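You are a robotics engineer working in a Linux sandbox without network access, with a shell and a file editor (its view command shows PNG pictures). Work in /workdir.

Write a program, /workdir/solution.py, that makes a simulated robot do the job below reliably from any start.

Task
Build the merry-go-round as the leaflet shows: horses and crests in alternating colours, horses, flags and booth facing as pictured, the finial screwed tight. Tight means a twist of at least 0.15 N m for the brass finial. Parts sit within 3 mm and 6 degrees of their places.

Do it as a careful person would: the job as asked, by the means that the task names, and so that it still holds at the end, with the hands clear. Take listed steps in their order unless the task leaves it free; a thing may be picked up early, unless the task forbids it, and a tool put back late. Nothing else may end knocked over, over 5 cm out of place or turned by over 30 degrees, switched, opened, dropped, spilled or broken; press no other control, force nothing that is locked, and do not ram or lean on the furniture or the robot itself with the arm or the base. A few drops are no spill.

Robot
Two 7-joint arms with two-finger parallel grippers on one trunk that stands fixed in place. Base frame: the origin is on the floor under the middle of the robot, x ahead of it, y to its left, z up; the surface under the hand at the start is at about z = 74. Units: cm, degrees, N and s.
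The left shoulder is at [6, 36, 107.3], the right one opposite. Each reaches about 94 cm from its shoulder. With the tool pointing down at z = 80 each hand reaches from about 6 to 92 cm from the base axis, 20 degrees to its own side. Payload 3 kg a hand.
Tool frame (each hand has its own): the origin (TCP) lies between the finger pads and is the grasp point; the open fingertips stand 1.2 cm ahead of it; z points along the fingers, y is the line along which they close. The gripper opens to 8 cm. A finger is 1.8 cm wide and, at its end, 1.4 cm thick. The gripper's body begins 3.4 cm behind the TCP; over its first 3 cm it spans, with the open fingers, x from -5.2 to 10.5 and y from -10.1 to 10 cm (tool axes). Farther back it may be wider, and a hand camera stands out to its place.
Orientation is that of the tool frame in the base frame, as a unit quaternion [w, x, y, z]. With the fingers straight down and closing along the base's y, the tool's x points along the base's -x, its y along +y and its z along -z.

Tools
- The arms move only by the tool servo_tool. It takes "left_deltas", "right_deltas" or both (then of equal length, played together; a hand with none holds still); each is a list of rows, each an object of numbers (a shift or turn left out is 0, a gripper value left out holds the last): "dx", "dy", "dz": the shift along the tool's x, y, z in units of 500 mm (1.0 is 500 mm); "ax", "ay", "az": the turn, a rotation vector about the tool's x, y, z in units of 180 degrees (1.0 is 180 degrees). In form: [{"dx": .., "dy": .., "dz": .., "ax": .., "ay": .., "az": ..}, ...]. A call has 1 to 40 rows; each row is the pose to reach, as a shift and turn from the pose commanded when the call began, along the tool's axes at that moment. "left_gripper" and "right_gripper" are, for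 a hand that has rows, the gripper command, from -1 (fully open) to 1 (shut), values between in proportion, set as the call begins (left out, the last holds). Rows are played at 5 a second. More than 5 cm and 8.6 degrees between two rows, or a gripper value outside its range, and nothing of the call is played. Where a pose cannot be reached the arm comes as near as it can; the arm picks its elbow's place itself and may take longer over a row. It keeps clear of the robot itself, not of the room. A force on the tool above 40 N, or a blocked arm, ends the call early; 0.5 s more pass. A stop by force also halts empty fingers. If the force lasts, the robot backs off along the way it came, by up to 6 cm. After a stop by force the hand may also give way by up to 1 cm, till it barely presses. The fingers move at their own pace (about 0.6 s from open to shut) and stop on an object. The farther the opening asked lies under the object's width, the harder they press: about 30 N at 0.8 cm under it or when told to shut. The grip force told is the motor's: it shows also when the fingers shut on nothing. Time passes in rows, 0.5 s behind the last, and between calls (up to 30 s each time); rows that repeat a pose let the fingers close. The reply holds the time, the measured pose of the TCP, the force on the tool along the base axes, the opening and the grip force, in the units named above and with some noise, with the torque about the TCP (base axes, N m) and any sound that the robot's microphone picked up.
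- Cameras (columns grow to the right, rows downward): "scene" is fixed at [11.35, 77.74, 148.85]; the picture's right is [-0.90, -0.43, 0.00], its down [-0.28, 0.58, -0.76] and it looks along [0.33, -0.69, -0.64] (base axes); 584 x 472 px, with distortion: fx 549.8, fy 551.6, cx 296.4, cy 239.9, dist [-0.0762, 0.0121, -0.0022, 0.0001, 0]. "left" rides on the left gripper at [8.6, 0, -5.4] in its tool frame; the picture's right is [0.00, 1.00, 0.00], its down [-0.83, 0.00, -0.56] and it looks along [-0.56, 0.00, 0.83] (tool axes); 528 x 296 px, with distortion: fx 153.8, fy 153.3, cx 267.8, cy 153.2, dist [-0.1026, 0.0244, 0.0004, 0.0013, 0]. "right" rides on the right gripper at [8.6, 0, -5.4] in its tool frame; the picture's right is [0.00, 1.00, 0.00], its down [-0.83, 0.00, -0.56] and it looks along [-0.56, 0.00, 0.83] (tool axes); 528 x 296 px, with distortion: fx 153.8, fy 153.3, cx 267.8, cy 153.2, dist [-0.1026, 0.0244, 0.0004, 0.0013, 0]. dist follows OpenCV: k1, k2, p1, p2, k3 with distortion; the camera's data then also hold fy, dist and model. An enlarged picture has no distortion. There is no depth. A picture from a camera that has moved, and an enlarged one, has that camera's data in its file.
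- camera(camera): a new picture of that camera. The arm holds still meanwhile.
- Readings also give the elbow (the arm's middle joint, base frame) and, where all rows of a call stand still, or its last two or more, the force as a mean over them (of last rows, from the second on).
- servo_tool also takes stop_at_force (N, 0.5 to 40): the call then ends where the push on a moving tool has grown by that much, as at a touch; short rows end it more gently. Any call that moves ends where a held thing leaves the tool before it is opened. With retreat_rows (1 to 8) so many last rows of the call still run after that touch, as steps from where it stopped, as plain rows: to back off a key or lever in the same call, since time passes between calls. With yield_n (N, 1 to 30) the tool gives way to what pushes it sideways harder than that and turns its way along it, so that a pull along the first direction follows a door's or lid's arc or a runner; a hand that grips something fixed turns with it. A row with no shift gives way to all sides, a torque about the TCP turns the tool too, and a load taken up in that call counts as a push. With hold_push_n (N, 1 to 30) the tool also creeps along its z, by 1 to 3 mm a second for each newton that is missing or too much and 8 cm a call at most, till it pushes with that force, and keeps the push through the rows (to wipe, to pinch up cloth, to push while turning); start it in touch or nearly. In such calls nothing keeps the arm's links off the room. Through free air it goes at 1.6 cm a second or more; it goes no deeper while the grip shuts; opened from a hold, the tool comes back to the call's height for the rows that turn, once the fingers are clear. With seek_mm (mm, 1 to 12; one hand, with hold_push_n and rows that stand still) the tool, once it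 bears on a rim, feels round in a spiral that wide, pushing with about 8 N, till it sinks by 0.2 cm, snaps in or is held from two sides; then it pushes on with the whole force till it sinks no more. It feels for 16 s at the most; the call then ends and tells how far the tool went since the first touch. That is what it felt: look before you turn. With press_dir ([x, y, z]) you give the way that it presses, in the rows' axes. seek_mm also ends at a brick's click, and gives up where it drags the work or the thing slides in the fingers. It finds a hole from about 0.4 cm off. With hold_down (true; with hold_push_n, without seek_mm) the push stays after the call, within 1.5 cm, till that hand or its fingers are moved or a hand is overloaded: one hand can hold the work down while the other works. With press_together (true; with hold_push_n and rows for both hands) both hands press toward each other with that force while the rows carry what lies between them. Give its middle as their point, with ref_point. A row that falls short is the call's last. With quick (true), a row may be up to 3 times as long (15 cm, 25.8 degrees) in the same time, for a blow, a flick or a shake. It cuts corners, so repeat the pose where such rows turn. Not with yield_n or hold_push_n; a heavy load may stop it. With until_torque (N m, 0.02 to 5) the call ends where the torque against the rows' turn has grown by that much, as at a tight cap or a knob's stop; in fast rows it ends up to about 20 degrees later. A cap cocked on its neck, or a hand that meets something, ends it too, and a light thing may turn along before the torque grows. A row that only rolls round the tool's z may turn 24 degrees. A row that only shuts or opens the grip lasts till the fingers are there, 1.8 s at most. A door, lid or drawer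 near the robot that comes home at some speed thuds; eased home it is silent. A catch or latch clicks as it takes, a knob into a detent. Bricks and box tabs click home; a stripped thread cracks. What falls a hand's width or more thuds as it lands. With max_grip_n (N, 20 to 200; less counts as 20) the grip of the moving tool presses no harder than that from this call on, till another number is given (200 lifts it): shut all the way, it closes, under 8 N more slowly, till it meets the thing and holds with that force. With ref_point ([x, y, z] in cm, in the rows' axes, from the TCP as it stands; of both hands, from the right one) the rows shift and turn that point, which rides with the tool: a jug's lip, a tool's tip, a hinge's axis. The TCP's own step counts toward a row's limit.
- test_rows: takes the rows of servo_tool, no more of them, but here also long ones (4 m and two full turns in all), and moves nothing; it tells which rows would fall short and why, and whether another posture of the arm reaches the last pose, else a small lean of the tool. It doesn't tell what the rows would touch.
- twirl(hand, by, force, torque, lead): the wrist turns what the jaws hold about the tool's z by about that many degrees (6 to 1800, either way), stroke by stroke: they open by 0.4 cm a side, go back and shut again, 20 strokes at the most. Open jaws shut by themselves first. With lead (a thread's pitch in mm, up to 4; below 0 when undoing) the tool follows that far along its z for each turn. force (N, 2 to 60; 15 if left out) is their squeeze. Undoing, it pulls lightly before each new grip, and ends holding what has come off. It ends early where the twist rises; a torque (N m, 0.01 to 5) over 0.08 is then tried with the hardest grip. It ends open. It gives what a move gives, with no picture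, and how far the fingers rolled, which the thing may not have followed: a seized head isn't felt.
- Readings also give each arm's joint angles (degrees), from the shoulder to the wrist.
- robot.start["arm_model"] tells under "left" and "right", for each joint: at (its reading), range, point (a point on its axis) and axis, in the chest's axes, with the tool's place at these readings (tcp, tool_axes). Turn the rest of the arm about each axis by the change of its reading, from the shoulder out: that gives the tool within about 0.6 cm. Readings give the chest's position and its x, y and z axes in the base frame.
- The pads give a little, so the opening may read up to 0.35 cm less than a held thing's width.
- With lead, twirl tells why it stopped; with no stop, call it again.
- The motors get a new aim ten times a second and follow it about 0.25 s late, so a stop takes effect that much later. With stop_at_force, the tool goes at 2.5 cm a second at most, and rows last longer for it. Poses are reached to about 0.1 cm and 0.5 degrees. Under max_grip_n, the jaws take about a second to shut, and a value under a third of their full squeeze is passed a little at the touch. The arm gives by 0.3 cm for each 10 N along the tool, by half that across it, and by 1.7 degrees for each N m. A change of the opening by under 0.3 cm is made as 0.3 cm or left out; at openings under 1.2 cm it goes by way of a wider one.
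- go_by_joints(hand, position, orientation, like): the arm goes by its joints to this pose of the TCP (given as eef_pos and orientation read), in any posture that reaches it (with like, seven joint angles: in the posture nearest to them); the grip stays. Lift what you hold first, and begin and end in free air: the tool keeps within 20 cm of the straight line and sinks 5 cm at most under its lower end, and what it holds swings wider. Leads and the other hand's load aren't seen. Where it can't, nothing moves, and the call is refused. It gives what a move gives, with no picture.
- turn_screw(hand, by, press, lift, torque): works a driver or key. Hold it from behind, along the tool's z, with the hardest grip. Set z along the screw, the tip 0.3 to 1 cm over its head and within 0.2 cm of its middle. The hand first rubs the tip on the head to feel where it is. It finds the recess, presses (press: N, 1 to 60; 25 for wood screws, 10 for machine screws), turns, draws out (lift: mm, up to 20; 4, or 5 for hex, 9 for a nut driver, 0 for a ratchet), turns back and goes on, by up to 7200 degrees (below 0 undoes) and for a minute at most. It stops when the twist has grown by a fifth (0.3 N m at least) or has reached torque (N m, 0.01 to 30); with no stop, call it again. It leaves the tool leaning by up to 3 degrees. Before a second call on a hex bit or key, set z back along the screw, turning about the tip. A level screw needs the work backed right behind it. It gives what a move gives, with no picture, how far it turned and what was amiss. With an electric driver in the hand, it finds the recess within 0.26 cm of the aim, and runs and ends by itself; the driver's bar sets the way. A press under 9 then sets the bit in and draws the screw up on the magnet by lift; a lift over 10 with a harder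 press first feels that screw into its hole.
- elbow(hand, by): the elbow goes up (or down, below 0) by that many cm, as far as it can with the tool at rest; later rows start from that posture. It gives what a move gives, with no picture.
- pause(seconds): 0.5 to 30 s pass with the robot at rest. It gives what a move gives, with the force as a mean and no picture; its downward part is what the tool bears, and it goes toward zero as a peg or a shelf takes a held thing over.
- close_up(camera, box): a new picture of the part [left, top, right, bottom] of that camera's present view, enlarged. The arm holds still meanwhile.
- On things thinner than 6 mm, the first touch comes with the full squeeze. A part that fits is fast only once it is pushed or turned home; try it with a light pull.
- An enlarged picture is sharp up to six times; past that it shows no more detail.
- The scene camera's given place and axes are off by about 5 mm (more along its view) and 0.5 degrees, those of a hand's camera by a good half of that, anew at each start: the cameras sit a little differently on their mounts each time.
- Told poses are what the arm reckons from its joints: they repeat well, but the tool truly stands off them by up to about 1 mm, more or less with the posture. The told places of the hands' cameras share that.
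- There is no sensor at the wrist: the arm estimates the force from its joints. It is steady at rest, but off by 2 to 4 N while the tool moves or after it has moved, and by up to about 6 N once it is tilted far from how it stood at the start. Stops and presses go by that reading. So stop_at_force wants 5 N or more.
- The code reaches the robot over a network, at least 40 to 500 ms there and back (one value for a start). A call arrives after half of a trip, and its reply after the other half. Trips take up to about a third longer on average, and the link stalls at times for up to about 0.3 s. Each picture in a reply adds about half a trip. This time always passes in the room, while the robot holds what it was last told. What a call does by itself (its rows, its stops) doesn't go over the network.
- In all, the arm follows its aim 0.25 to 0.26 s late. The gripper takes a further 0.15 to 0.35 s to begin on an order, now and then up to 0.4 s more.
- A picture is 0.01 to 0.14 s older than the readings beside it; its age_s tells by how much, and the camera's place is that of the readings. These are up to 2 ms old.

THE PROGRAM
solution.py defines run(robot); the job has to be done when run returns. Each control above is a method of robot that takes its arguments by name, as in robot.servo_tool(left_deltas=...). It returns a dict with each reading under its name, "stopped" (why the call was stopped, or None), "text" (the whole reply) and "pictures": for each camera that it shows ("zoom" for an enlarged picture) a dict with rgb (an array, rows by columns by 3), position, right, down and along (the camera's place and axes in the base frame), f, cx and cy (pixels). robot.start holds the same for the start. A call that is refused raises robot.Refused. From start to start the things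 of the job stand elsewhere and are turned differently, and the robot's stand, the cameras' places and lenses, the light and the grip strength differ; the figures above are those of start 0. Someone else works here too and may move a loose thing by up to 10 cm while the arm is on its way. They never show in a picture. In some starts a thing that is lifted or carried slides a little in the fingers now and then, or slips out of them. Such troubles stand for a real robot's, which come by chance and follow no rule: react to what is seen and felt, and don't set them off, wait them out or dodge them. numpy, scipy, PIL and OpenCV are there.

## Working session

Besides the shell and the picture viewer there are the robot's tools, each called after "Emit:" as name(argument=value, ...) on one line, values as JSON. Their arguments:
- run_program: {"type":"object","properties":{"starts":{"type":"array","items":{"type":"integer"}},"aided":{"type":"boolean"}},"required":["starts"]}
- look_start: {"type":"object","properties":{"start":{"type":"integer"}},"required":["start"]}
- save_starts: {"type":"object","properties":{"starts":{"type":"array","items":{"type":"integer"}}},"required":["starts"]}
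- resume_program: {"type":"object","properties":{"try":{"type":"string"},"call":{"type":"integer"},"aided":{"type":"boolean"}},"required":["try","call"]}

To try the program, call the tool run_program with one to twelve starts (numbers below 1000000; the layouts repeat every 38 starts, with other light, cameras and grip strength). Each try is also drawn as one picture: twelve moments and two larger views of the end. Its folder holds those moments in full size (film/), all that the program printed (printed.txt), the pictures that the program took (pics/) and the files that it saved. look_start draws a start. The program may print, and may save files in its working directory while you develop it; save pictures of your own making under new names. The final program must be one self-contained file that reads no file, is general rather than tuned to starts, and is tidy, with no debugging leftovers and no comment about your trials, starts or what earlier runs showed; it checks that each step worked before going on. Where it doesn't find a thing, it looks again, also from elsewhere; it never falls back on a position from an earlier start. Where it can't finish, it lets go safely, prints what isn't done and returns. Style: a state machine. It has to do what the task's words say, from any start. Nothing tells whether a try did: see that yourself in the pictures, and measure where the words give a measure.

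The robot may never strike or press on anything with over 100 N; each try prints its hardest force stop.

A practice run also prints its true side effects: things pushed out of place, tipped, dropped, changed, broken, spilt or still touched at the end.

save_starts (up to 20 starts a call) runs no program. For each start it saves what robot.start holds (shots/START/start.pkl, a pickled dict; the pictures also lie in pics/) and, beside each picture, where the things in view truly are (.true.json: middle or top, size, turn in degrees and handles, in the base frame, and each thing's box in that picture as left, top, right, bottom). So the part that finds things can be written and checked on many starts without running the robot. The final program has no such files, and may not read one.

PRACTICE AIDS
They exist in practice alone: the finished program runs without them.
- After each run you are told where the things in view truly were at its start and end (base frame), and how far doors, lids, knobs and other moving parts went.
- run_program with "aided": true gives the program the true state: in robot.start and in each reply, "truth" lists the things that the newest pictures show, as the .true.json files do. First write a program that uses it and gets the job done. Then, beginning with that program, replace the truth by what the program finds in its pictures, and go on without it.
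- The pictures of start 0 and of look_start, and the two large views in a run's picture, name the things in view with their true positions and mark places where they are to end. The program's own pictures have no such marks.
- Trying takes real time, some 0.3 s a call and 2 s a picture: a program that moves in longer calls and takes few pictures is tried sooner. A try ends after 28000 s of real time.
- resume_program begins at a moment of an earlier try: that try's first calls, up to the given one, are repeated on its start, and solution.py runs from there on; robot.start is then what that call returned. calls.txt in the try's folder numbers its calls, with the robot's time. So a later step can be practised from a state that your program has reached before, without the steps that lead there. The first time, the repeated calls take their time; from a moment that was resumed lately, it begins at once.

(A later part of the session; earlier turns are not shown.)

Emit:
run_program(starts=[76,78,79,81,84,85,86,90,92,96,97,98])

```text
start 76: the program ran to its end; ended at 860 s after 586 calls; force stops 0; side effects: none; picture: runs/027_start76/film.png
truly, at the start (base frame, cm): fairground plinth middle [48.8, -7.7, 76.9], turned 79.0 degrees; round platform middle [58.3, 34.3, 75.8], turned 33.0 degrees; carousel horse middle [43.2, 32.4, 78.6], turned -90.0 degrees; carousel horse middle [38.0, 25.4, 78.6], turned -90.0 degrees; carousel horse middle [60.2, 13.4, 78.6], turned -90.0 degrees; carousel horse middle [38.0, 32.4, 78.6], turned -90.0 degrees; carousel horse middle [55.6, 13.4, 78.6], turned -90.0 degrees; carousel horse middle [51.0, 13.4, 78.6], turned -90.0 degrees; centre column middle [40.2, -35.5, 80.3], turned 8.0 degrees;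 upper deck middle [57.2, -43.5, 75.5], turned 117.0 degrees; painted crest middle [34.0, -26.3, 76.3], turned -87.0 degrees; painted crest middle [38.6, -26.0, 76.3], turned -87.0 degrees; painted crest middle [47.8, -25.5, 76.3], turned -87.0 degrees; painted crest middle [43.2, -25.7, 76.3], turned -87.0 degrees; painted crest middle [52.4, -25.2, 76.3], turned -87.0 degrees; painted crest middle [57.0, -24.9, 76.3], turned -87.0 degrees
truly, at the end (base frame, cm): fairground plinth middle [48.8, -7.7, 76.9], turned -90.0 degrees; round platform middle [50.5, -7.6, 77.3], turned 31.0 degrees; carousel horse middle [53.1, -2.9, 80.7], turned 151.0 degrees; carousel horse middle [55.9, -7.6, 80.7], turned 90.0 degrees; carousel horse middle [53.3, -12.2, 80.7], turned 30.0 degrees; carousel horse middle [47.7, -3.0, 80.7], turned -150.0 degrees; carousel horse middle [45.2, -7.7, 80.7], turned -90.0 degrees; carousel horse middle [47.9, -12.4, 80.7], turned -30.0 degrees; centre column middle [50.5, -7.7, 84.0], turned 30.0 degrees; upper deck middle [50.5, -7.7, 85.6], turned 89.0 degrees; painted crest middle [34.0, -26.3, 76.3], turned -87.0 degrees; painted crest middle [47.1, -13.6, 86.9], turned 149.0 degrees; painted crest middle [43.7, -7.6, 86.9], turned -91.0 degrees; painted crest middle [57.3, -7.8, 86.9], turned -90.0 degrees; painted crest middle [53.9, -13.6, 86.9], turned -151.0 degrees; painted crest middle [57.0, -24.9, 76.3], turned -87.0 degrees
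Not done: blue crest, teal crest, canopy, finial, booth, flag, flag
seated 13 attempts 2111141111111c000000 calls 586 real 1320 cpu 157

start 78: the program ran to its end; ended at 1484 s after 898 calls; force stops 0; side effects: none; picture: runs/027_start78/film.png
truly, at the start (base frame, cm): fairground plinth middle [70.9, 4.0, 76.9], turned -117.0 degrees; round platform middle [84.6, 50.6, 75.8], turned 133.0 degrees; carousel horse middle [68.2, 47.5, 78.6], turned -90.0 degrees; carousel horse middle [63.0, 40.4, 78.6], turned -90.0 degrees; carousel horse middle [85.2, 28.5, 78.6], turned -90.0 degrees; carousel horse middle [63.0, 47.4, 78.6], turned -90.0 degrees; carousel horse middle [80.6, 28.5, 78.6], turned -90.0 degrees; carousel horse middle [76.0, 28.5, 78.6], turned -90.0 degrees; centre column middle [60.7, -22.8, 80.3], turned 46.0 degrees; upper deck middle [77.7, -30.3, 75.5], turned -91.0 degrees; painted crest middle [61.1, -15.0, 76.3], turned -91.0 degrees; painted crest middle [65.7, -15.1, 76.3], turned -91.0 degrees; painted crest middle [74.9, -15.3, 76.3], turned -91.0 degrees; painted crest middle [70.3, -15.2, 76.3], turned -91.0 degrees; painted crest middle [79.5, -15.3, 76.3], turned -91.0 degrees; painted crest middle [84.1, -15.4, 76.3], turned -91.0 degrees
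truly, at the end (base frame, cm): fairground plinth middle [66.7, 1.8, 76.9], turned -90.0 degrees; round platform middle [68.4, 1.8, 77.3], turned 90.0 degrees; carousel horse middle [71.1, -2.9, 80.7], turned 31.0 degrees; carousel horse middle [73.8, 1.8, 80.7], turned 90.0 degrees; carousel horse middle [71.0, 6.4, 80.7], turned 150.0 degrees; carousel horse middle [65.6, 6.4, 80.7], turned -150.0 degrees; carousel horse middle [63.0, 1.7, 80.7], turned -90.0 degrees; carousel horse middle [65.8, -3.0, 80.7], turned -30.0 degrees; centre column middle [68.4, 1.8, 84.0], turned 27.0 degrees; upper deck middle [68.4, 1.8, 85.6], turned -92.0 degrees; painted crest middle [61.6, 2.0, 86.9], turned -91.0 degrees; painted crest middle [64.8, -4.0, 86.9], turned 148.0 degrees; painted crest middle [71.6, -4.2, 86.9], turned -152.0 degrees; painted crest middle [75.1, 1.5, 86.9], turned -92.0 degrees; painted crest middle [71.9, 7.5, 86.9], turned 148.0 degrees; painted crest middle [65.1, 7.7, 86.9], turned -152.0 degrees
The merry-go-round is built and its finial is tight.
seated 20 attempts 31231211111121211411 calls 898 real 2062 cpu 262

start 79: the program ran to its end; ended at 601 s after 926 calls; force stops 0; side effects: none; picture: runs/027_start79/film.png
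truly, at the start (base frame, cm): fairground plinth middle [55.0, 1.7, 76.9], turned -90.0 degrees; round platform middle [65.2, 46.7, 75.8], turned -141.0 degrees; carousel horse middle [48.9, 42.7, 78.6], turned -91.0 degrees; carousel horse middle [43.6, 35.8, 78.6], turned -91.0 degrees; carousel horse middle [65.6, 23.4, 78.6], turned -91.0 degrees; carousel horse middle [43.7, 42.8, 78.6], turned -91.0 degrees; carousel horse middle [61.0, 23.5, 78.6], turned -91.0 degrees; carousel horse middle [56.4, 23.6, 78.6], turned -91.0 degrees; centre column middle [42.0, -23.8, 80.3], turned -121.0 degrees; upper deck middle [64.7, -33.1, 75.5], turned 36.0 degrees; painted crest middle [40.7, -16.3, 76.3], turned -87.0 degrees; painted crest middle [45.3, -16.1, 76.3], turned -87.0 degrees; painted crest middle [54.5, -15.6, 76.3], turned -87.0 degrees; painted crest middle [49.9, -15.8, 76.3], turned -87.0 degrees; painted crest middle [59.1, -15.4, 76.3], turned -87.0 degrees; painted crest middle [63.7, -15.1, 76.3], turned -87.0 degrees
truly, at the end (base frame, cm): fairground plinth middle [55.1, 1.7, 76.9], turned -90.0 degrees; round platform middle [56.8, 1.7, 77.3], turned -150.0 degrees; carousel horse middle [48.9, 42.7, 78.6], turned -91.0 degrees; carousel horse middle [62.2, 1.8, 80.7], turned 90.0 degrees; carousel horse middle [59.6, -2.9, 80.7], turned 30.0 degrees; carousel horse middle [43.7, 42.8, 78.6], turned -91.0 degrees; carousel horse middle [51.4, 1.6, 80.7], turned -90.0 degrees; carousel horse middle [54.1, -3.1, 80.7], turned -30.0 degrees; centre column middle [42.0, -23.8, 80.3], turned -121.0 degrees; upper deck middle [64.7, -33.1, 75.5], turned 36.0 degrees; painted crest middle [40.7, -16.3, 76.3], turned -87.0 degrees; painted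 crest middle [45.3, -16.1, 76.3], turned -87.0 degrees; painted crest middle [54.5, -15.6, 76.3], turned -87.0 degrees; painted crest middle [49.9, -15.8, 76.3], turned -87.0 degrees; painted crest middle [59.1, -15.4, 76.3], turned -87.0 degrees; painted crest middle [63.7, -15.1, 76.3], turned -87.0 degrees
Not done: white horse, brown horse, column, upper deck, blue crest, teal crest, blue crest, teal crest, blue crest, teal crest, canopy, finial, booth, flag, flag
seated 5 attempts 11131c00000000000000 calls 926 real 1703 cpu 180

start 81: the program ran to its end; ended at 1968 s after 1979 calls; force stops 1, the hardest at 40 N; side effects: none; picture: runs/027_start81/film.png
truly, at the start (base frame, cm): fairground plinth middle [52.9, 1.7, 76.9], turned 95.0 degrees; round platform middle [66.4, 41.3, 75.8], turned -147.0 degrees; carousel horse middle [47.9, 45.6, 78.6], turned -90.0 degrees; carousel horse middle [42.8, 38.5, 78.6], turned -90.0 degrees; carousel horse middle [65.0, 26.6, 78.6], turned -90.0 degrees; carousel horse middle [42.7, 45.5, 78.6], turned -90.0 degrees; carousel horse middle [60.4, 26.6, 78.6], turned -90.0 degrees; carousel horse middle [55.8, 26.6, 78.6], turned -90.0 degrees; centre column middle [44.5, -24.9, 80.3], turned -74.0 degrees; upper deck middle [62.9, -39.0, 75.5], turned 105.0 degrees; painted crest middle [42.5, -18.2, 76.3], turned -90.0 degrees; painted crest middle [47.1, -18.2, 76.3], turned -90.0 degrees; painted crest middle [56.3, -18.2, 76.3], turned -90.0 degrees; painted crest middle [51.7, -18.2, 76.3], turned -90.0 degrees; painted crest middle [60.9, -18.2, 76.3], turned -90.0 degrees; painted crest middle [65.5, -18.2, 76.3], turned -90.0 degrees
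truly, at the end (base frame, cm): fairground plinth middle [53.0, 1.7, 76.9], turned -91.0 degrees; round platform middle [54.7, 1.7, 77.3], turned -90.0 degrees; carousel horse middle [57.4, 6.4, 80.7], turned 150.0 degrees; carousel horse middle [52.1, -3.0, 80.7], turned -30.0 degrees; carousel horse middle [57.5, -2.9, 80.7], turned 29.0 degrees; carousel horse middle [60.1, 1.8, 80.7], turned 90.0 degrees; carousel horse middle [49.4, 1.6, 80.7], turned -90.0 degrees; carousel horse middle [51.9, 6.3, 80.7], turned -150.0 degrees; centre column middle [54.7, 1.7, 84.0], turned -92.0 degrees; upper deck middle [54.7, 1.6, 85.6], turned 87.0 degrees; painted crest middle [48.0, 1.9, 86.9], turned -93.0 degrees; painted crest middle [51.1, -4.1, 86.9], turned 147.0 degrees; painted crest middle [57.9, -4.4, 86.9], turned -153.0 degrees; painted crest middle [61.5, 1.3, 86.9], turned -93.0 degrees; painted crest middle [58.4, 7.4, 86.9], turned 147.0 degrees; painted crest middle [51.6, 7.7, 86.9], turned -153.0 degrees
The merry-go-round is built and its finial is tight.
seated 20 attempts c1134a11111111112b11 calls 1979 real 3610 cpu 492

start 84: the program ran to its end; ended at 1874 s after 984 calls; force stops 0; side effects: none; picture: runs/027_start84/film.png
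truly, at the start (base frame, cm): fairground plinth middle [68.1, -11.0, 76.9], turned -164.0 degrees; round platform middle [77.6, 31.9, 75.8], turned 113.0 degrees; carousel horse middle [61.7, 35.0, 78.6], turned -93.0 degrees; carousel horse middle [56.1, 28.3, 78.6], turned -93.0 degrees; carousel horse middle [77.6, 15.0, 78.6], turned -93.0 degrees; carousel horse middle [56.5, 35.3, 78.6], turned -93.0 degrees; carousel horse middle [73.0, 15.3, 78.6], turned -93.0 degrees; carousel horse middle [68.4, 15.5, 78.6], turned -93.0 degrees; centre column middle [57.9, -36.9, 80.3], turned 8.0 degrees; upper deck middle [77.0, -44.0, 75.5], turned -174.0 degrees; painted crest middle [57.5, -30.0, 76.3], turned -88.0 degrees; painted crest middle [62.1, -29.8, 76.3], turned -88.0 degrees; painted crest middle [71.3, -29.4, 76.3], turned -88.0 degrees; painted crest middle [66.7, -29.6, 76.3], turned -88.0 degrees; painted crest middle [75.9, -29.3, 76.3], turned -88.0 degrees; painted crest middle [80.5, -29.1, 76.3], turned -88.0 degrees
truly, at the end (base frame, cm): fairground plinth middle [64.1, -1.1, 76.9], turned -90.0 degrees; round platform middle [65.8, -1.1, 77.3], turned 91.0 degrees; carousel horse middle [68.7, -5.7, 80.7], turned 30.0 degrees; carousel horse middle [71.3, -1.0, 80.7], turned 91.0 degrees; carousel horse middle [68.4, 3.6, 80.7], turned 150.0 degrees; carousel horse middle [63.0, 3.4, 80.7], turned -149.0 degrees; carousel horse middle [60.4, -1.3, 80.7], turned -89.0 degrees; carousel horse middle [63.3, -5.9, 80.7], turned -29.0 degrees; centre column middle [65.8, -1.1, 84.0], turned 28.0 degrees; upper deck middle [65.8, -1.1, 85.6], turned -152.0 degrees; painted crest middle [59.0, -0.8, 86.9], turned 88.0 degrees; painted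 crest middle [62.2, -6.8, 86.9], turned -32.0 degrees; painted crest middle [69.0, -7.1, 86.9], turned 28.0 degrees; painted crest middle [72.5, -1.3, 86.9], turned 88.0 degrees; painted crest middle [69.5, 4.6, 86.9], turned -33.0 degrees; painted crest middle [62.7, 4.9, 86.9], turned 27.0 degrees
Not done: booth, flag, flag
seated 17 attempts 31151111112111111c00 calls 984 real 2336 cpu 343

start 85: the program ran to its end; ended at 1264 s after 850 calls; force stops 0; side effects: none; picture: runs/027_start85/film.png
truly, at the start (base frame, cm): fairground plinth middle [59.0, 4.8, 76.9], turned -126.0 degrees; round platform middle [68.6, 44.0, 75.8], turned -152.0 degrees; carousel horse middle [51.6, 46.5, 78.6], turned -92.0 degrees; carousel horse middle [46.1, 39.7, 78.6], turned -92.0 degrees; carousel horse middle [67.8, 26.8, 78.6], turned -92.0 degrees; carousel horse middle [46.4, 46.7, 78.6], turned -92.0 degrees; carousel horse middle [63.2, 27.0, 78.6], turned -92.0 degrees; carousel horse middle [58.6, 27.2, 78.6], turned -92.0 degrees; centre column middle [53.1, -24.4, 80.3], turned -61.0 degrees; upper deck middle [70.9, -32.2, 75.5], turned -165.0 degrees; painted crest middle [46.6, -16.9, 76.3], turned -86.0 degrees; painted crest middle [51.2, -16.5, 76.3], turned -86.0 degrees; painted crest middle [60.3, -15.8, 76.3], turned -86.0 degrees; painted crest middle [55.7, -16.2, 76.3], turned -86.0 degrees; painted crest middle [64.9, -15.4, 76.3], turned -86.0 degrees; painted crest middle [69.5, -15.1, 76.3], turned -86.0 degrees
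truly, at the end (base frame, cm): fairground plinth middle [59.0, 4.8, 76.9], turned -90.0 degrees; round platform middle [60.7, 4.7, 77.3], turned -151.0 degrees; carousel horse middle [63.4, 0.1, 80.7], turned 29.0 degrees; carousel horse middle [66.1, 4.8, 80.7], turned 89.0 degrees; carousel horse middle [63.3, 9.4, 80.7], turned 149.0 degrees; carousel horse middle [58.0, 9.4, 80.7], turned -150.0 degrees; carousel horse middle [55.3, 4.7, 80.7], turned -91.0 degrees; carousel horse middle [58.0, 0.1, 80.7], turned -31.0 degrees; centre column middle [60.7, 4.8, 84.0], turned -87.0 degrees; upper deck middle [60.6, 4.8, 85.6], turned -147.0 degrees; painted crest middle [54.0, 4.4, 86.9], turned -87.0 degrees; painted crest middle [57.5, -1.3, 86.9], turned 153.0 degrees; painted crest middle [64.3, -1.0, 86.9], turned 33.0 degrees; painted crest middle [67.3, 5.1, 86.9], turned -87.0 degrees; painted crest middle [63.7, 10.8, 86.9], turned -27.0 degrees; painted crest middle [56.9, 10.5, 86.9], turned 32.0 degrees
Not done: booth, flag, flag
seated 17 attempts 21141111111111112c00 calls 850 real 1772 cpu 200

start 86: the program ran to its end; ended at 1433 s after 987 calls; force stops 0; side effects: none; picture: runs/027_start86/film.png
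truly, at the start (base frame, cm): fairground plinth middle [71.9, -4.8, 76.9], turned -104.0 degrees; round platform middle [78.0, 41.8, 75.8], turned -141.0 degrees; carousel horse middle [63.2, 37.4, 78.6], turned -90.0 degrees; carousel horse middle [58.0, 30.4, 78.6], turned -90.0 degrees; carousel horse middle [80.2, 18.5, 78.6], turned -90.0 degrees; carousel horse middle [58.0, 37.4, 78.6], turned -90.0 degrees; carousel horse middle [75.6, 18.5, 78.6], turned -90.0 degrees; carousel horse middle [71.0, 18.5, 78.6], turned -90.0 degrees; centre column middle [60.2, -31.4, 80.3], turned -176.0 degrees; upper deck middle [76.1, -40.5, 75.5], turned -55.0 degrees; painted crest middle [56.4, -24.5, 76.3], turned -87.0 degrees; painted crest middle [61.0, -24.3, 76.3], turned -87.0 degrees; painted crest middle [70.2, -23.9, 76.3], turned -87.0 degrees; painted crest middle [65.6, -24.1, 76.3], turned -87.0 degrees; painted crest middle [74.8, -23.7, 76.3], turned -87.0 degrees; painted crest middle [79.4, -23.4, 76.3], turned -87.0 degrees
truly, at the end (base frame, cm): fairground plinth middle [62.0, -2.9, 76.9], turned -90.0 degrees; round platform middle [63.7, -2.9, 77.3], turned -150.0 degrees; carousel horse middle [66.5, -7.5, 80.7], turned 30.0 degrees; carousel horse middle [61.0, -7.6, 80.7], turned -30.0 degrees; carousel horse middle [66.3, 1.8, 80.7], turned 150.0 degrees; carousel horse middle [60.9, 1.8, 80.7], turned -150.0 degrees; carousel horse middle [58.3, -3.0, 80.7], turned -90.0 degrees; carousel horse middle [69.1, -2.8, 80.7], turned 90.0 degrees; centre column middle [63.7, -3.0, 84.0], turned -149.0 degrees; upper deck middle [63.6, -2.9, 85.6], turned -29.0 degrees; painted crest middle [56.8, -3.1, 86.9], turned 91.0 degrees; painted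 crest middle [60.3, -8.9, 86.9], turned -29.0 degrees; painted crest middle [67.1, -8.8, 86.9], turned 31.0 degrees; painted crest middle [70.3, -2.9, 86.9], turned 91.0 degrees; painted crest middle [67.0, 3.0, 86.9], turned -29.0 degrees; painted crest middle [60.1, 2.9, 86.9], turned 31.0 degrees
The merry-go-round is built and its finial is tight.
seated 20 attempts 21131711111111112211 calls 987 real 2178 cpu 245

start 90: the program ran to its end; ended at 1338 s after 709 calls; force stops 0; side effects: none; picture: runs/027_start90/film.png
truly, at the start (base frame, cm): fairground plinth middle [50.4, -8.3, 76.9], turned -168.0 degrees; round platform middle [56.3, 36.7, 75.8], turned -153.0 degrees; carousel horse middle [43.2, 32.4, 78.6], turned -90.0 degrees; carousel horse middle [38.0, 25.4, 78.6], turned -90.0 degrees; carousel horse middle [60.2, 13.4, 78.6], turned -90.0 degrees; carousel horse middle [38.0, 32.4, 78.6], turned -90.0 degrees; carousel horse middle [55.6, 13.4, 78.6], turned -90.0 degrees; carousel horse middle [51.0, 13.4, 78.6], turned -90.0 degrees; centre column middle [42.3, -36.4, 80.3], turned -98.0 degrees; upper deck middle [57.3, -47.9, 75.5], turned -115.0 degrees; painted crest middle [37.5, -28.2, 76.3], turned -90.0 degrees; painted crest middle [42.1, -28.2, 76.3], turned -90.0 degrees; painted crest middle [51.3, -28.2, 76.3], turned -90.0 degrees; painted crest middle [46.7, -28.2, 76.3], turned -90.0 degrees; painted crest middle [55.9, -28.2, 76.3], turned -90.0 degrees; painted crest middle [60.5, -28.2, 76.3], turned -90.0 degrees
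truly, at the end (base frame, cm): fairground plinth middle [50.5, -8.3, 76.9], turned -90.0 degrees; round platform middle [52.2, -8.3, 77.3], turned -152.0 degrees; carousel horse middle [55.0, -3.7, 80.7], turned 148.0 degrees; carousel horse middle [57.6, -8.4, 80.7], turned 88.0 degrees; carousel horse middle [54.8, -13.0, 80.7], turned 28.0 degrees; carousel horse middle [49.6, -3.6, 80.7], turned -152.0 degrees; carousel horse middle [46.8, -8.2, 80.7], turned -92.0 degrees; carousel horse middle [49.4, -12.9, 80.7], turned -32.0 degrees; centre column middle [52.2, -8.3, 84.0], turned -91.0 degrees; upper deck middle [52.2, -8.3, 85.6], turned -91.0 degrees; painted crest middle [55.7, -2.5, 86.9], turned 149.0 degrees; painted crest middle [48.7, -14.1, 86.9], turned 149.0 degrees; painted crest middle [45.4, -8.1, 86.9], turned -91.0 degrees; painted crest middle [59.0, -8.5, 86.9], turned -91.0 degrees; painted crest middle [55.5, -14.2, 86.9], turned -151.0 degrees; painted crest middle [49.0, -2.3, 86.9], turned -151.0 degrees
The merry-go-round is built and its finial is tight.
seated 20 attempts 21111121111121112111 calls 709 real 1801 cpu 185

start 92: the program ran to its end; ended at 1417 s after 878 calls; force stops 0; side effects: none; picture: runs/027_start92/film.png
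truly, at the start (base frame, cm): fairground plinth middle [64.4, -3.0, 76.9], turned -96.0 degrees; round platform middle [76.4, 32.2, 75.8], turned -22.0 degrees; carousel horse middle [58.2, 36.8, 78.6], turned -93.0 degrees; carousel horse middle [52.7, 30.1, 78.6], turned -93.0 degrees; carousel horse middle [74.2, 16.9, 78.6], turned -93.0 degrees; carousel horse middle [53.1, 37.1, 78.6], turned -93.0 degrees; carousel horse middle [69.6, 17.2, 78.6], turned -93.0 degrees; carousel horse middle [65.0, 17.4, 78.6], turned -93.0 degrees; centre column middle [51.8, -41.3, 80.3], turned -132.0 degrees; upper deck middle [72.3, -43.3, 75.5], turned 14.0 degrees; painted crest middle [52.6, -26.9, 76.3], turned -89.0 degrees; painted crest middle [57.2, -26.9, 76.3], turned -89.0 degrees; painted crest middle [66.4, -26.8, 76.3], turned -89.0 degrees; painted crest middle [61.8, -26.8, 76.3], turned -89.0 degrees; painted crest middle [71.0, -26.7, 76.3], turned -89.0 degrees; painted crest middle [75.6, -26.7, 76.3], turned -89.0 degrees
truly, at the end (base frame, cm): fairground plinth middle [60.5, -4.9, 76.9], turned -91.0 degrees; round platform middle [62.2, -5.0, 77.3], turned -30.0 degrees; carousel horse middle [64.9, -0.3, 80.7], turned 150.0 degrees; carousel horse middle [67.6, -4.9, 80.7], turned 90.0 degrees; carousel horse middle [64.9, -9.6, 80.7], turned 30.0 degrees; carousel horse middle [59.5, -0.3, 80.7], turned -150.0 degrees; carousel horse middle [56.8, -5.0, 80.7], turned -91.0 degrees; carousel horse middle [59.6, -9.7, 80.7], turned -30.0 degrees; centre column middle [62.2, -4.9, 84.0], turned -153.0 degrees; upper deck middle [62.2, -4.9, 85.6], turned 28.0 degrees; painted crest middle [55.4, -4.7, 86.9], turned -92.0 degrees; painted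 crest middle [58.5, -10.7, 86.9], turned 148.0 degrees; painted crest middle [65.4, -10.9, 86.9], turned -152.0 degrees; painted crest middle [69.0, -5.1, 86.9], turned -92.0 degrees; painted crest middle [65.9, 1.0, 86.9], turned 148.0 degrees; painted crest middle [59.0, 1.1, 86.9], turned -152.0 degrees
The merry-go-round is built and its finial is tight.
seated 20 attempts 21131211111111211411 calls 878 real 1961 cpu 204

start 96: the program ran to its end; ended at 2236 s after 3185 calls; force stops 0; side effects: none; picture: runs/027_start96/film.png
truly, at the start (base frame, cm): fairground plinth middle [74.1, 6.2, 76.9], turned 171.0 degrees; round platform middle [74.3, 45.0, 75.8], turned -90.0 degrees; carousel horse middle [62.7, 49.7, 78.6], turned -90.0 degrees; carousel horse middle [57.5, 42.7, 78.6], turned -90.0 degrees; carousel horse middle [79.7, 30.7, 78.6], turned -90.0 degrees; carousel horse middle [57.5, 49.7, 78.6], turned -90.0 degrees; carousel horse middle [75.1, 30.7, 78.6], turned -90.0 degrees; carousel horse middle [70.5, 30.7, 78.6], turned -90.0 degrees; centre column middle [61.4, -21.6, 80.3], turned -72.0 degrees; upper deck middle [74.7, -27.1, 75.5], turned -89.0 degrees; painted crest middle [57.4, -12.6, 76.3], turned -89.0 degrees; painted crest middle [62.0, -12.4, 76.3], turned -89.0 degrees; painted crest middle [71.2, -12.2, 76.3], turned -89.0 degrees; painted crest middle [66.6, -12.3, 76.3], turned -89.0 degrees; painted crest middle [75.8, -12.1, 76.3], turned -89.0 degrees; painted crest middle [80.4, -12.0, 76.3], turned -89.0 degrees
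truly, at the end (base frame, cm): fairground plinth middle [64.2, 1.9, 76.9], turned -90.0 degrees; round platform middle [65.9, 1.9, 77.3], turned -89.0 degrees; carousel horse middle [68.8, -2.7, 80.7], turned 30.0 degrees; carousel horse middle [71.3, 2.0, 80.7], turned 91.0 degrees; carousel horse middle [68.5, 6.7, 80.7], turned 151.0 degrees; carousel horse middle [63.1, 6.5, 80.7], turned -149.0 degrees; carousel horse middle [60.5, 1.8, 80.7], turned -89.0 degrees; carousel horse middle [63.4, -2.8, 80.7], turned -29.0 degrees; centre column middle [66.0, 1.9, 84.0], turned -90.0 degrees; upper deck middle [65.9, 2.0, 85.6], turned -90.0 degrees; painted crest middle [59.2, 2.0, 86.9], turned -90.0 degrees; painted crest middle [62.5, -3.9, 86.9], turned 150.0 degrees; painted crest middle [69.3, -3.9, 86.9], turned -151.0 degrees; painted crest middle [72.7, 1.9, 86.9], turned -90.0 degrees; painted crest middle [69.4, 7.8, 86.9], turned 150.0 degrees; painted crest middle [62.6, 7.9, 86.9], turned -150.0 degrees
Not done: booth, flag, flag
seated 17 attempts 21151111211111111400 calls 3185 real 4743 cpu 401

start 97: the program ran to its end; ended at 836 s after 1044 calls; force stops 0; side effects: none; picture: runs/027_start97/film.png
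truly, at the start (base frame, cm): fairground plinth middle [62.5, -0.2, 76.9], turned -138.0 degrees; round platform middle [76.5, 40.7, 75.8], turned 24.0 degrees; carousel horse middle [58.6, 39.4, 78.6], turned -92.0 degrees; carousel horse middle [53.2, 32.6, 78.6], turned -92.0 degrees; carousel horse middle [75.0, 19.9, 78.6], turned -92.0 degrees; carousel horse middle [53.4, 39.6, 78.6], turned -92.0 degrees; carousel horse middle [70.4, 20.0, 78.6], turned -92.0 degrees; carousel horse middle [65.8, 20.2, 78.6], turned -92.0 degrees; centre column middle [58.4, -32.9, 80.3], turned -22.0 degrees; upper deck middle [73.8, -42.1, 75.5], turned 10.0 degrees; painted crest middle [52.5, -23.2, 76.3], turned -90.0 degrees; painted crest middle [57.1, -23.2, 76.3], turned -90.0 degrees; painted crest middle [66.3, -23.2, 76.3], turned -90.0 degrees; painted crest middle [61.7, -23.2, 76.3], turned -90.0 degrees; painted crest middle [70.9, -23.2, 76.3], turned -90.0 degrees; painted crest middle [75.5, -23.2, 76.3], turned -90.0 degrees
truly, at the end (base frame, cm): fairground plinth middle [62.4, -0.4, 76.9], turned -90.0 degrees; round platform middle [64.1, -0.4, 77.3], turned 29.0 degrees; carousel horse middle [58.8, 39.4, 78.7], turned -92.0 degrees; carousel horse middle [69.5, -0.4, 80.7], turned 89.0 degrees; carousel horse middle [66.8, -5.1, 80.7], turned 29.0 degrees; carousel horse middle [53.4, 39.6, 78.6], turned -92.0 degrees; carousel horse middle [58.7, -0.4, 80.7], turned -91.0 degrees; carousel horse middle [61.4, -5.1, 80.7], turned -31.0 degrees; centre column middle [58.4, -32.9, 80.3], turned -22.0 degrees; upper deck middle [73.8, -42.1, 75.5], turned 10.0 degrees; painted crest middle [52.5, -23.2, 76.3], turned -90.0 degrees; painted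 crest middle [57.1, -23.2, 76.3], turned -90.0 degrees; painted crest middle [66.3, -23.2, 76.3], turned -90.0 degrees; painted crest middle [61.7, -23.2, 76.3], turned -90.0 degrees; painted crest middle [70.9, -23.2, 76.3], turned -90.0 degrees; painted crest middle [75.5, -23.2, 76.3], turned -90.0 degrees
Not done: white horse, brown horse, column, upper deck, blue crest, teal crest, blue crest, teal crest, blue crest, teal crest, canopy, finial, booth, flag, flag
seated 5 attempts 31131c00000000000000 calls 1044 real 1812 cpu 207

start 98: the program ran to its end; ended at 868 s after 678 calls; force stops 0; side effects: none; picture: runs/027_start98/film.png
truly, at the start (base frame, cm): fairground plinth middle [60.3, 3.8, 76.9], turned -30.0 degrees; round platform middle [73.1, 42.9, 75.8], turned 8.0 degrees; carousel horse middle [53.9, 44.3, 78.6], turned -92.0 degrees; carousel horse middle [48.5, 37.5, 78.6], turned -92.0 degrees; carousel horse middle [70.3, 24.8, 78.6], turned -92.0 degrees; carousel horse middle [48.7, 44.5, 78.6], turned -92.0 degrees; carousel horse middle [65.7, 25.0, 78.6], turned -92.0 degrees; carousel horse middle [61.1, 25.1, 78.6], turned -92.0 degrees; centre column middle [53.8, -31.4, 80.3], turned 6.0 degrees; upper deck middle [70.2, -36.2, 75.5], turned -116.0 degrees; painted crest middle [47.2, -22.3, 76.3], turned -86.0 degrees; painted crest middle [51.8, -22.0, 76.3], turned -86.0 degrees; painted crest middle [61.0, -21.3, 76.3], turned -86.0 degrees; painted crest middle [56.4, -21.7, 76.3], turned -86.0 degrees; painted crest middle [65.6, -21.0, 76.3], turned -86.0 degrees; painted crest middle [70.2, -20.7, 76.3], turned -86.0 degrees
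truly, at the end (base frame, cm): fairground plinth middle [60.2, 3.8, 76.9], turned -90.0 degrees; round platform middle [61.9, 3.8, 77.3], turned 29.0 degrees; carousel horse middle [64.6, 8.4, 80.7], turned 149.0 degrees; carousel horse middle [59.2, -0.9, 80.7], turned -31.0 degrees; carousel horse middle [64.6, -0.9, 80.7], turned 28.0 degrees; carousel horse middle [59.2, 8.4, 80.7], turned -151.0 degrees; carousel horse middle [56.5, 3.8, 80.7], turned -91.0 degrees; carousel horse middle [67.3, 3.7, 80.7], turned 89.0 degrees; centre column middle [53.2, -31.6, 80.3], turned 1.0 degrees; upper deck middle [70.2, -36.2, 75.5], turned -116.0 degrees; painted crest middle [47.2, -22.3, 76.3], turned -86.0 degrees; painted crest middle [51.8, -22.0, 76.3], turned -86.0 degrees; painted crest middle [61.0, -21.3, 76.3], turned -86.0 degrees; painted crest middle [56.4, -21.7, 76.3], turned -86.0 degrees; painted crest middle [65.6, -21.0, 76.3], turned -86.0 degrees; painted crest middle [70.2, -20.7, 76.3], turned -86.0 degrees
Not done: column, upper deck, blue crest, teal crest, blue crest, teal crest, blue crest, teal crest, canopy, finial, booth, flag, flag
seated 7 attempts 2113141c000000000000 calls 678 real 1402 cpu 133
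```

```bash
cd /workdir && cat > dev/an.sh <<'E'
#!/bin/bash
# anomalies only: an.sh RUN [width] [lines]
python /workdir/dev/sl.py $1 | grep -v ':$' | sed -E 's/( <cant>){2,}/ <cant>+/g; s/ <INS #[0-9]+ STOP[^>]*>//g; s/(white|brown|blue|teal|upper) //g' | grep -v ':$' | cut -c1-${2:-230} | head -${3:-40}
E
chmod +x dev/an.sh; for s in 76 79 97 98; do dev/an.sh 027_start$s 230 16; done
```

```text
== 027_start76
 FIND_PLINTH m0.77 m0.84 <SUR no route> <SUR no route> {crest 5/6} SEARCH <SEA no route> {crest 0/1} <SEA no route> {crest 0/1} {crest 1/1} (crest [ 32.43 -82.32 75.59] yaw 91 tilt 0)
#239 horse l y1>-119: <cant>+ <APP no route>
#281 horse l y-179>61: <cant>+ <CAR no route> PUT_BACK <PUT #328 STOP stopped in ro>
#331 horse r y-0>-119: <cant>+ <APP no route>
#347 horse l y-0>-119 l29>30: [CHE horse v366 e0.84 p0.00 d[-0.05 0.06 0.01 3.55 0.43 -0.22]]
#366 horse l y1>-59: INSPECT [INS horse v397 e0.73 p0.43 d[ 0. -0.01 -0.04 -3.76 0.36 0.83]]
#500 crest r y93>90: SEARCH {crest 0/0} SEARCH {crest 0/0} SEARCH {crest 0/0} SEARCH {crest 0/0} FINISH
== 027_start79
 FIND_PLINTH m0.79 m0.87 <SUR no route> (platform [65.24 46.71 75.55] yaw 39 tilt 5) (canopy [43.57 20.95 76.17] yaw 19 tilt 6) (finial [ 48.01 -23.36 75.99] yaw -108 tilt 88)
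#125 horse l y-1>120: <cant>+ <CAR no route> PUT_BACK
#176 horse l y-2>120: <cant>+ <CAR no route> PUT_BACK
#267 horse l y179>60: <cant>+ <CAR no route> PUT_BACK <PUT #316 STOP stopped in ro>
#319 horse l y-1>-120 l25>25: <cant>+ <APP no route>
#353 horse l y-1>-120 l30>30: <cant>+ <APP no route>
#395 horse l y-1>-120 l35>35: <cant>+ <APP no route>
#437 horse l y-1>-120 l45>45: <cant>+ <APP no route>
#479 horse l y-1>-120 l40>40: <cant>+ <APP no route>
#521 horse l y-1>-120 l30>30: <cant>+ <APP no route>
#552 horse l y-1>-120 l50>50: <cant>+ <APP no route>
#593 horse l y-1>-120 l35>35: <cant>+ <APP no route> <cant>+ <APP no route>
#664 horse l y-1>-120 l40>40: <cant>+ <APP no route> <cant>+ <APP no route>
#734 horse l y-1>-120 l45>45: <cant>+ <APP no route> <cant>+ <APP no route>
#800 horse l y179>60 l30>30: <cant>+ <APP no route> <cant>+ <CAR no route> PUT_BACK FINISH <cant>+ <FIN no route>
== 027_start97
 FIND_PLINTH m0.84 m0.79 {finial 0/1} SEARCH {finial 0/1} {finial 0/1} {finial 1/1} (finial [ 60.63 -61.12 75.19] yaw 88 tilt 88)
#130 platform l y-6>-0: <CAR #141 STOP stopped in ro> <CAR no route> PUT_BACK SEARCH <cant>+ [SEA platform v170 e0.20 p0.26 BAD d[-0.43 -0.78 0. -0.63 -0.79 0.36]] {platform 0/1} {platform 0/1} {platform 0/1} {platform 0/1} {platf
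#302 horse l y-5>120: [APP horse v305 e0.85 p0.65 d[-0.04 -0.06 0.15 0.17 0.19 3.15]] <cant>+ <CAR no route> PUT_BACK
#352 horse l y-1>120: <cant>+ <CAR no route> PUT_BACK
#442 horse l y178>59: <cant>+ <CAR no route> PUT_BACK <PUT #492 STOP stopped in ro>
#495 horse l y-2>-121 l25>25: <cant>+ <APP no route>
#537 horse l y-2>-121 l30>30: <cant>+ <APP no route>
#578 horse l y-2>-121 l35>35: <cant>+ <APP no route>
#618 horse l y-2>-121 l45>45: <cant>+ <APP no route>
#649 horse l y-2>-121 l40>40: <cant>+ <APP no route>
#685 horse l y-2>-121 l35>35: <cant>+ <APP no route>
#727 horse l y-2>-121 l50>50: <cant>+ <APP no route>
#744 horse l y-2>-121 l30>30: <cant>+ <APP no route> <cant>+ <APP no route>
#828 horse l y-2>-121 l40>40: <cant>+ <APP no route> <cant>+ <APP no route>
#911 horse l y-2>-121 l45>45: <cant>+ <APP no route> <cant>+ <APP no route>
== 027_start98
 FIND_PLINTH m0.82 m0.82 (finial [ 69.68 -51.91 75.34] yaw -135 tilt 88)
#77 platform l y-7>15: [CHE plinth v102 e0.78 p0.99 d[-0.01 -0.22 0.05 0.06 -0.2 0.19]]
#102 horse l y-2>-1: [APP horse v105 e0.88 p0.66 d[-0.09 0.02 0.26 0.03 -0.83 0.5 ]]
#121 horse l y-1>59: [ALI horse v133 e0.38 p0.75 BAD] [ALI horse v133 e0.93 p0.97 d[ 0.05 0. 0.84 0. 0.01 -0.3 ]]
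#140 horse l y-2>120: <cant>+ <CAR no route> PUT_BACK
#191 horse l y-2>120: <cant>+ <CAR no route> PUT_BACK
#259 horse l y-1>179: [APP horse v262 e0.88 p0.97 d[-0.06 0.03 0.21 0.18 0.24 -0.61]]
#279 horse l y178>59: <cant>+ <CAR no route> PUT_BACK
#332 horse l y-2>-121 l25>25: <cant>+ <APP no route> <cant>+ <APP no route>
#413 horse l y-2>-121 l30>30: <cant>+ <APP no route> <cant>+ <APP no route>
#491 horse l y-2>-121 l30>30: <cant>+ <APP no route>
#553 horse l y-2>-61: INSPECT
#583 column r y26>-0: [APP column v588 e0.84 p0.95 d[ 0.03 0.03 0.05 -0.1 0.25 5.15]] [LIF column v594 e0.45 p0.85] [LIF column v594 e0.87 p0.94 d[ 0.29 0.01 1.39 -0.21 1.23 -0.23]] PUT_BACK SEARCH <SEA no route> [SEA column v611 
#611 column r y-29>-0: [APP column v617 e0.48 p0.73 d[-0.45 0.36 -0.11 -0.59 -2.03 -6.27]]
#617 column r y25>-0: [APP column v620 e0.46 p0.79 d[-0.06 -0.55 -0.06 1.33 -0.22 0.81]] [GRA column v622 e0.36 p0.66 BAD d[-0.31 -0.13 -0.09 0.27 0.04 0.06]]
```

```bash
cd /workdir && sed -i "s/ | grep -v ':\$' | cut/ | grep -v ':\$' | grep -v 'horse.*no route' | cut/" dev/an.sh && for s in 78 81 84 85; do dev/an.sh 027_start$s 260 14; done
```

```text
== 027_start78
 FIND_PLINTH m0.85 m0.73 (canopy [58.98 28.54 76.14] yaw -15 tilt 7)
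#97 platform l y43>-0: <CAR no route>
#141 horse l y0>60: [CHE horse v160 e0.90 p0.97 d[-0.09 -0.05 0.09 0.23 4.59 0.1 ]] <cant>+
#372 horse l y-1>-60: INSPECT
#400 column r y9>-0: [APP column v405 e0.88 p0.93 d[ 0.03 -0.06 -0.02 0.01 0.35 3.77]]
#421 deck r y-1>-0: <CAR no route>
#465 crest r y89>-30: [CHE crest v484 e0.79 p0.00 d[ -0.02 -0.02 0.11 -1.02 -0.15 -179.36]]
#503 crest r y89>90: [ALI crest v517 e0.75 p0.00 d[-0.21 0. 0.24 0.06 -2.7 -0.01]] [CHE crest v522 e0.72 p0.89 d[-0.16 0.01 0.06 -7.53 -0.27 -1.05]]
#567 crest r REST y-1>-1 l25>25: [GRA crest v573 e0.54 p1.00] [CHE holder v591 e0.57 p0.00]
#591 crest r y89>29: [GRA crest v596 e0.59 p0.00] [LIF crest v600 e0.85 p0.03 d[-0.28 0.01 0.15 -0.52 -0.18 -0.06]] [ALI crest v605 e0.59 p0.00] [CHE crest v610 e0.78 p0.00 d[ 0.22 0.1 0.03 0.98 -0.66 1.88]]
#637 finial r y32>1: [REG plinth v664 e0.61 p0.87 d[-0.01 -0.05 0.02 -0.06 0.04 -3.27]] r0.0/0.21 r0.0/0.14 r0.0/0.04 r3.8/-0.05 r3.8/-0.04
#779 booth r y0>-2 l30>30: [APP booth v785 e0.69 p0.77 d[ -0.02 -0.04 0.04 -0.7 0. 179.94]]
#804 booth r y59>-2 l30>30: [ALI plinth v823 e0.44 p1.00]
== 027_start81
 FIND_PLINTH m0.82 m0.84 <SUR no route> <SUR no route> (canopy [39.29 25.97 76.12] yaw 11 tilt 6) (booth [ 35.59 -32.08 75. ] yaw -80 tilt 88) (finial [ 34.35 -15.32 75.18] yaw 18 tilt 88)
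#58 plinth l REST y-175>0: <cant>+ <APP no route>
#120 platform l y3>-0: <cant>+ <APP no route>
#159 platform l y-12>-15: <cant>+ <APP no route>
#198 platform l y18>15: <cant>+ <APP no route>
#237 platform l y-27>30: <cant>+ <APP no route>
#276 platform l y-42>15: <cant>+ <APP no route>
#315 platform l y-57>-0: <cant>+ <APP no route>
#354 platform l y33>30: <cant>+ <APP no route>
#393 platform l y63>-0: <cant>+ <APP no route>
#432 platform l y48>-15: <cant>+ <APP no route>
#1207 horse l y1>-60 l25>24: INSPECT
#1240 column r y12>-0: [APP column v1245 e0.91 p0.96 d[-0.04 0.03 0.08 0.04 0.18 2.98]]
== 027_start84
 FIND_PLINTH m0.83 m0.86 (booth [ 52.45 -44.06 75.05] yaw -166 tilt 88)
#100 platform l y23>-0: <CAR no route>
#338 horse l y-3>121 l30>30: <cant>+
#432 horse l y-3>-59: INSPECT
#460 column r y-27>-0: [APP column v466 e0.92 p0.96 d[ 0.01 0.02 0.06 -0.15 0.07 3.33]]
#482 deck r y-24>0: <CAR no route>
#507 crest r y-88>90: [CHE crest v527 e0.93 p0.82 d[ 0.01 0.06 0.11 -4.19 0.48 -0.12]]
#527 crest r y-88>-30: [CHE crest v547 e0.92 p0.75 d[ 0.03 0.04 0.07 -4.78 -0.35 -0.18]]
#674 finial r y92>1: [REG plinth v701 e0.74 p0.91 d[ 0.03 -0.03 -0.02 -0.05 -0.1 -3.27]] r0.0/0.17 r0.0/0.10 <SCR #774 STOP stopped in ro> r3.8/-0.01
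#885 booth r REST y-75>90 l27>60: [APP booth v894 e0.60 p0.77] [GRA booth v894 e0.55 p0.82]
#965 booth r REST y-76>90 l27>60: FINISH
== 027_start85
 FIND_PLINTH m0.80 m0.86
#355 horse l y-2>-60: INSPECT
#405 deck r y-15>1: <CAR no route>
#580 finial r y88>2: [REG plinth v605 e0.66 p0.93 d[-0.01 -0.09 -0.07 -0.18 -0. -4.07]] r0.0/0.16 r0.0/0.09 r0.0/0.04 <SCR #681 STOP stopped in ro> [REG plinth v685 e0.86 p0.92 d[0.02 0.01 0. 0.11 0.03 4.45]] <SCR #688 STOP stopped in ro>
#705 booth r y74>2 l25>25: [APP booth v711 e0.89 p0.81 d[-0.01 0.16 0. -0.42 0.08 2.71]]
#718 booth r y77>2 l25>25: [APP booth v724 e0.83 p0.77 d[ 0.42 0.15 0.01 0.02 0.12 -3.47]]
#783 booth r y73>2 l25>25: [APP booth v789 e0.88 p0.80 d[ 0.23 0.06 0.03 0.2 0.03 -2.26]]
#809 booth r y72>2 l25>25: [APP booth v815 e0.86 p0.80 d[ 0.49 0.05 0.01 -0.05 0.11 -3.2 ]]
#835 booth r y68>2 l25>25: FINISH
```

```bash
cd /workdir && for s in 86 90 92 96; do dev/an.sh 027_start$s 260 12; done
```

```text
== 027_start86
 FIND_PLINTH m0.78 m0.85 (platform [78.08 41.8 75.63] yaw 39 tilt 5) (canopy [54.63 17.63 76.13] yaw 56 tilt 7) (booth [ 51.25 -42.15 75.08] yaw -110 tilt 88) (finial [ 59.36 -36.12 76.06] yaw 128 tilt 89)
#80 platform l y9>0 l5>0: <CAR no route>
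#451 horse l y-0>-119 l50>50: <cant>+
#482 horse l y-0>-59: INSPECT
#674 canopy l y11>-15 l7>1: [ALI canopy v694 e0.36 p0.82 BAD] [ALI canopy v694 e0.63 p0.87 d[ 0.01 0.01 0.41 -0.05 0.93 -3.69]]
#725 finial r y4>1: [REG plinth v750 e0.85 p0.90 d[-0. -0.07 -0.01 -0.06 -0.01 -3.07]] <SCR #761 STOP stopped in ro> r0.0/0.20 r0.0/0.11 r0.0/0.03 r4.5/-0.03 <SCR #836 STOP stopped in ro> [CHE plinth v840 e0.81 p0.91 d[ 0.01 -0.06 0.02 -0.18 -0.06 4.58]]
#840 booth r REST y160>60 l48>40: [CHE booth v859 e0.80 p0.58 d[-0.42 -0.06 -0.17 0.52 -0.2 3.26]] [CHE booth v862 e0.87 p0.68 d[-0.1 -0.03 0. -0.38 0.17 4.83]]
#884 flag r y3>0 l41>40: <cant>+ <APP no route>
#951 flag r y3>0 l45>45: [CHE flag v975 e0.93 p0.99 d[ 0.02 -0.02 -0.02 2.81 -0.11 -0.33]] INSPECT [INS crest v984 e0.78 p0.97 d[-0.08 0.08 -0.09 -2.81 0.62 -0.03]] [INS flag v984 e0.82 p0.72 d[-0.07 0.06 -0. 2.86 0.36 -0.07]] FINISH
== 027_start90
 FIND_PLINTH m0.83 m0.83 <SUR no route> <SUR no route> (platform [56.32 36.73 75.55] yaw 27 tilt 5) (finial [ 43.35 -42.79 75.95] yaw 123 tilt 88)
#79 platform l y-3>0 l5>0: [ALI platform v100 e0.37 p0.69 BAD] [ALI platform v100 e0.86 p0.97 d[ 0.01 0.01 0.88 0.1 -0.02 0.07]]
#208 horse l y0>-60: [CHE horse v227 e0.92 p0.95 d[ 0.03 -0.02 0.11 0.45 4.75 0.1 ]]
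#230 horse r y-60>-61 l5>0: INSPECT
#261 column r y8>0: [ALI column v276 e0.83 p0.92 d[-0.19 -0.04 0.26 -0.6 0.3 0.03]]
#365 crest r y90>90: [CHE crest v384 e0.93 p0.90 d[-0.03 0.02 0.14 5.64 -1. -0.3 ]]
#492 finial r y-3>1: [REG plinth v520 e0.77 p0.89 d[ 0.04 -0.06 0.01 -0.41 -0.15 -2.66]] r0.0/0.16 r0.0/0.14 r0.0/0.12 r4.5/-0.03 r4.8/-0.02
#645 flag r y0>-0 l35>35: <cant>+
#673 flag r y0>-0 l40>40: <cant> INSPECT FINISH
== 027_start92
 FIND_PLINTH m0.84 m0.82 (booth [ 46.33 -36.09 75.4 ] yaw 3 tilt 88)
#80 platform l y8>-0: <CAR no route> [CHE plinth v107 e0.86 p0.99 d[-0. -0.27 -0.01 -0.42 0.11 -0.38]]
#127 horse l y-3>61: [APP horse v130 e0.88 p0.95 d[-0.21 0.07 0.15 0.02 0. 0.05]]
#360 horse l y-3>-59: INSPECT
#388 column r y13>-0: [APP column v393 e0.89 p0.91 d[-0.03 -0.03 -0.01 0.26 0.16 3.6 ]]
#409 deck r y-0>15: [CAR column v424 e0.60 p0.76]
#472 crest r y91>30: [APP crest v475 e0.81 p0.02 d[ 0.11 -0.31 0. 0.14 0.35 -0.08]] [GRA crest v477 e0.89 p0.00 d[ 0. 0.29 0.03 -0.12 0.03 -0.06]]
#529 crest r REST y1>1: [ALI holder v543 e0.56 p0.00]
#595 finial r y79>-0: [REG plinth v622 e0.79 p0.90 d[-0. -0.02 0.03 0.05 -0.01 -3.38]] r0.0/0.20 r0.0/0.10 r0.0/0.02 r3.2/-0.02 r3.8/-0.08 [CHE plinth v717 e0.61 p0.87 d[ 0.14 -0.24 -0.11 -0.95 -0.34 0.4 ]]
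#717 booth r REST y-7>-90 l33>55: [APP booth v726 e0.75 p0.81 d[ 0.06 -0.03 0.01 -177.99 22.9 8.39]]
#726 booth r y-7>89 l32>55: [ALI plinth v746 e0.79 p0.95 d[0.06 0.23 0.02 1.29 0.11 1.39]] [CHE plinth v759 e0.49 p0.96] [CHE plinth v759 e0.48 p1.00] [CHE booth v759 e0.72 p0.73 d[ 0.1 -0.38 -0. 2.28 -2.05 -179.83]]
== 027_start96
 FIND_PLINTH m0.82 m0.86 (canopy [55.2 27.47 76.08] yaw 28 tilt 5)
#321 horse l y-0>121 l30>30: <cant>+
#390 horse l y-0>-119 l25>25: [APP horse v397 e0.81 p0.73 d[ 0.22 0.02 0.03 -0.18 0.07 0.38]]
#415 horse l y0>-59: INSPECT
#444 column r y14>0: [APP column v450 e0.92 p0.94 d[-0.02 0.02 -0.06 -0.04 0.14 2.75]]
#466 deck r y1>-0: [APP deck v469 e0.92 p0.84 d[-0.83 2.94 -0.07 0.14 0.03 -0.25]]
#469 deck r y1>-0: <CAR no route>
#494 crest r y92>90: [CHE crest v513 e0.98 p0.00 d[ -0.07 -0.03 0.09 1.1 -0.12 179.65]]
#551 crest r y92>91: [CHE crest v570 e0.94 p0.00 d[ 0.03 -0. 0.1 1.07 0.05 179.83]]
#608 canopy l y-2>1 l5>0: <CAR no route>
#635 finial r y79>1: [REG plinth v662 e0.77 p0.94 d[-0.02 -0.04 0. -0.27 0.16 -2.57]] r0.0/0.11 r0.0/0.05 r4.0/-0.01 <SCR #746 STOP stopped in ro> [CHE plinth v750 e0.77 p0.93 d[ 0.02 0.02 -0.01 -0.08 -0.04 2.75]]
```

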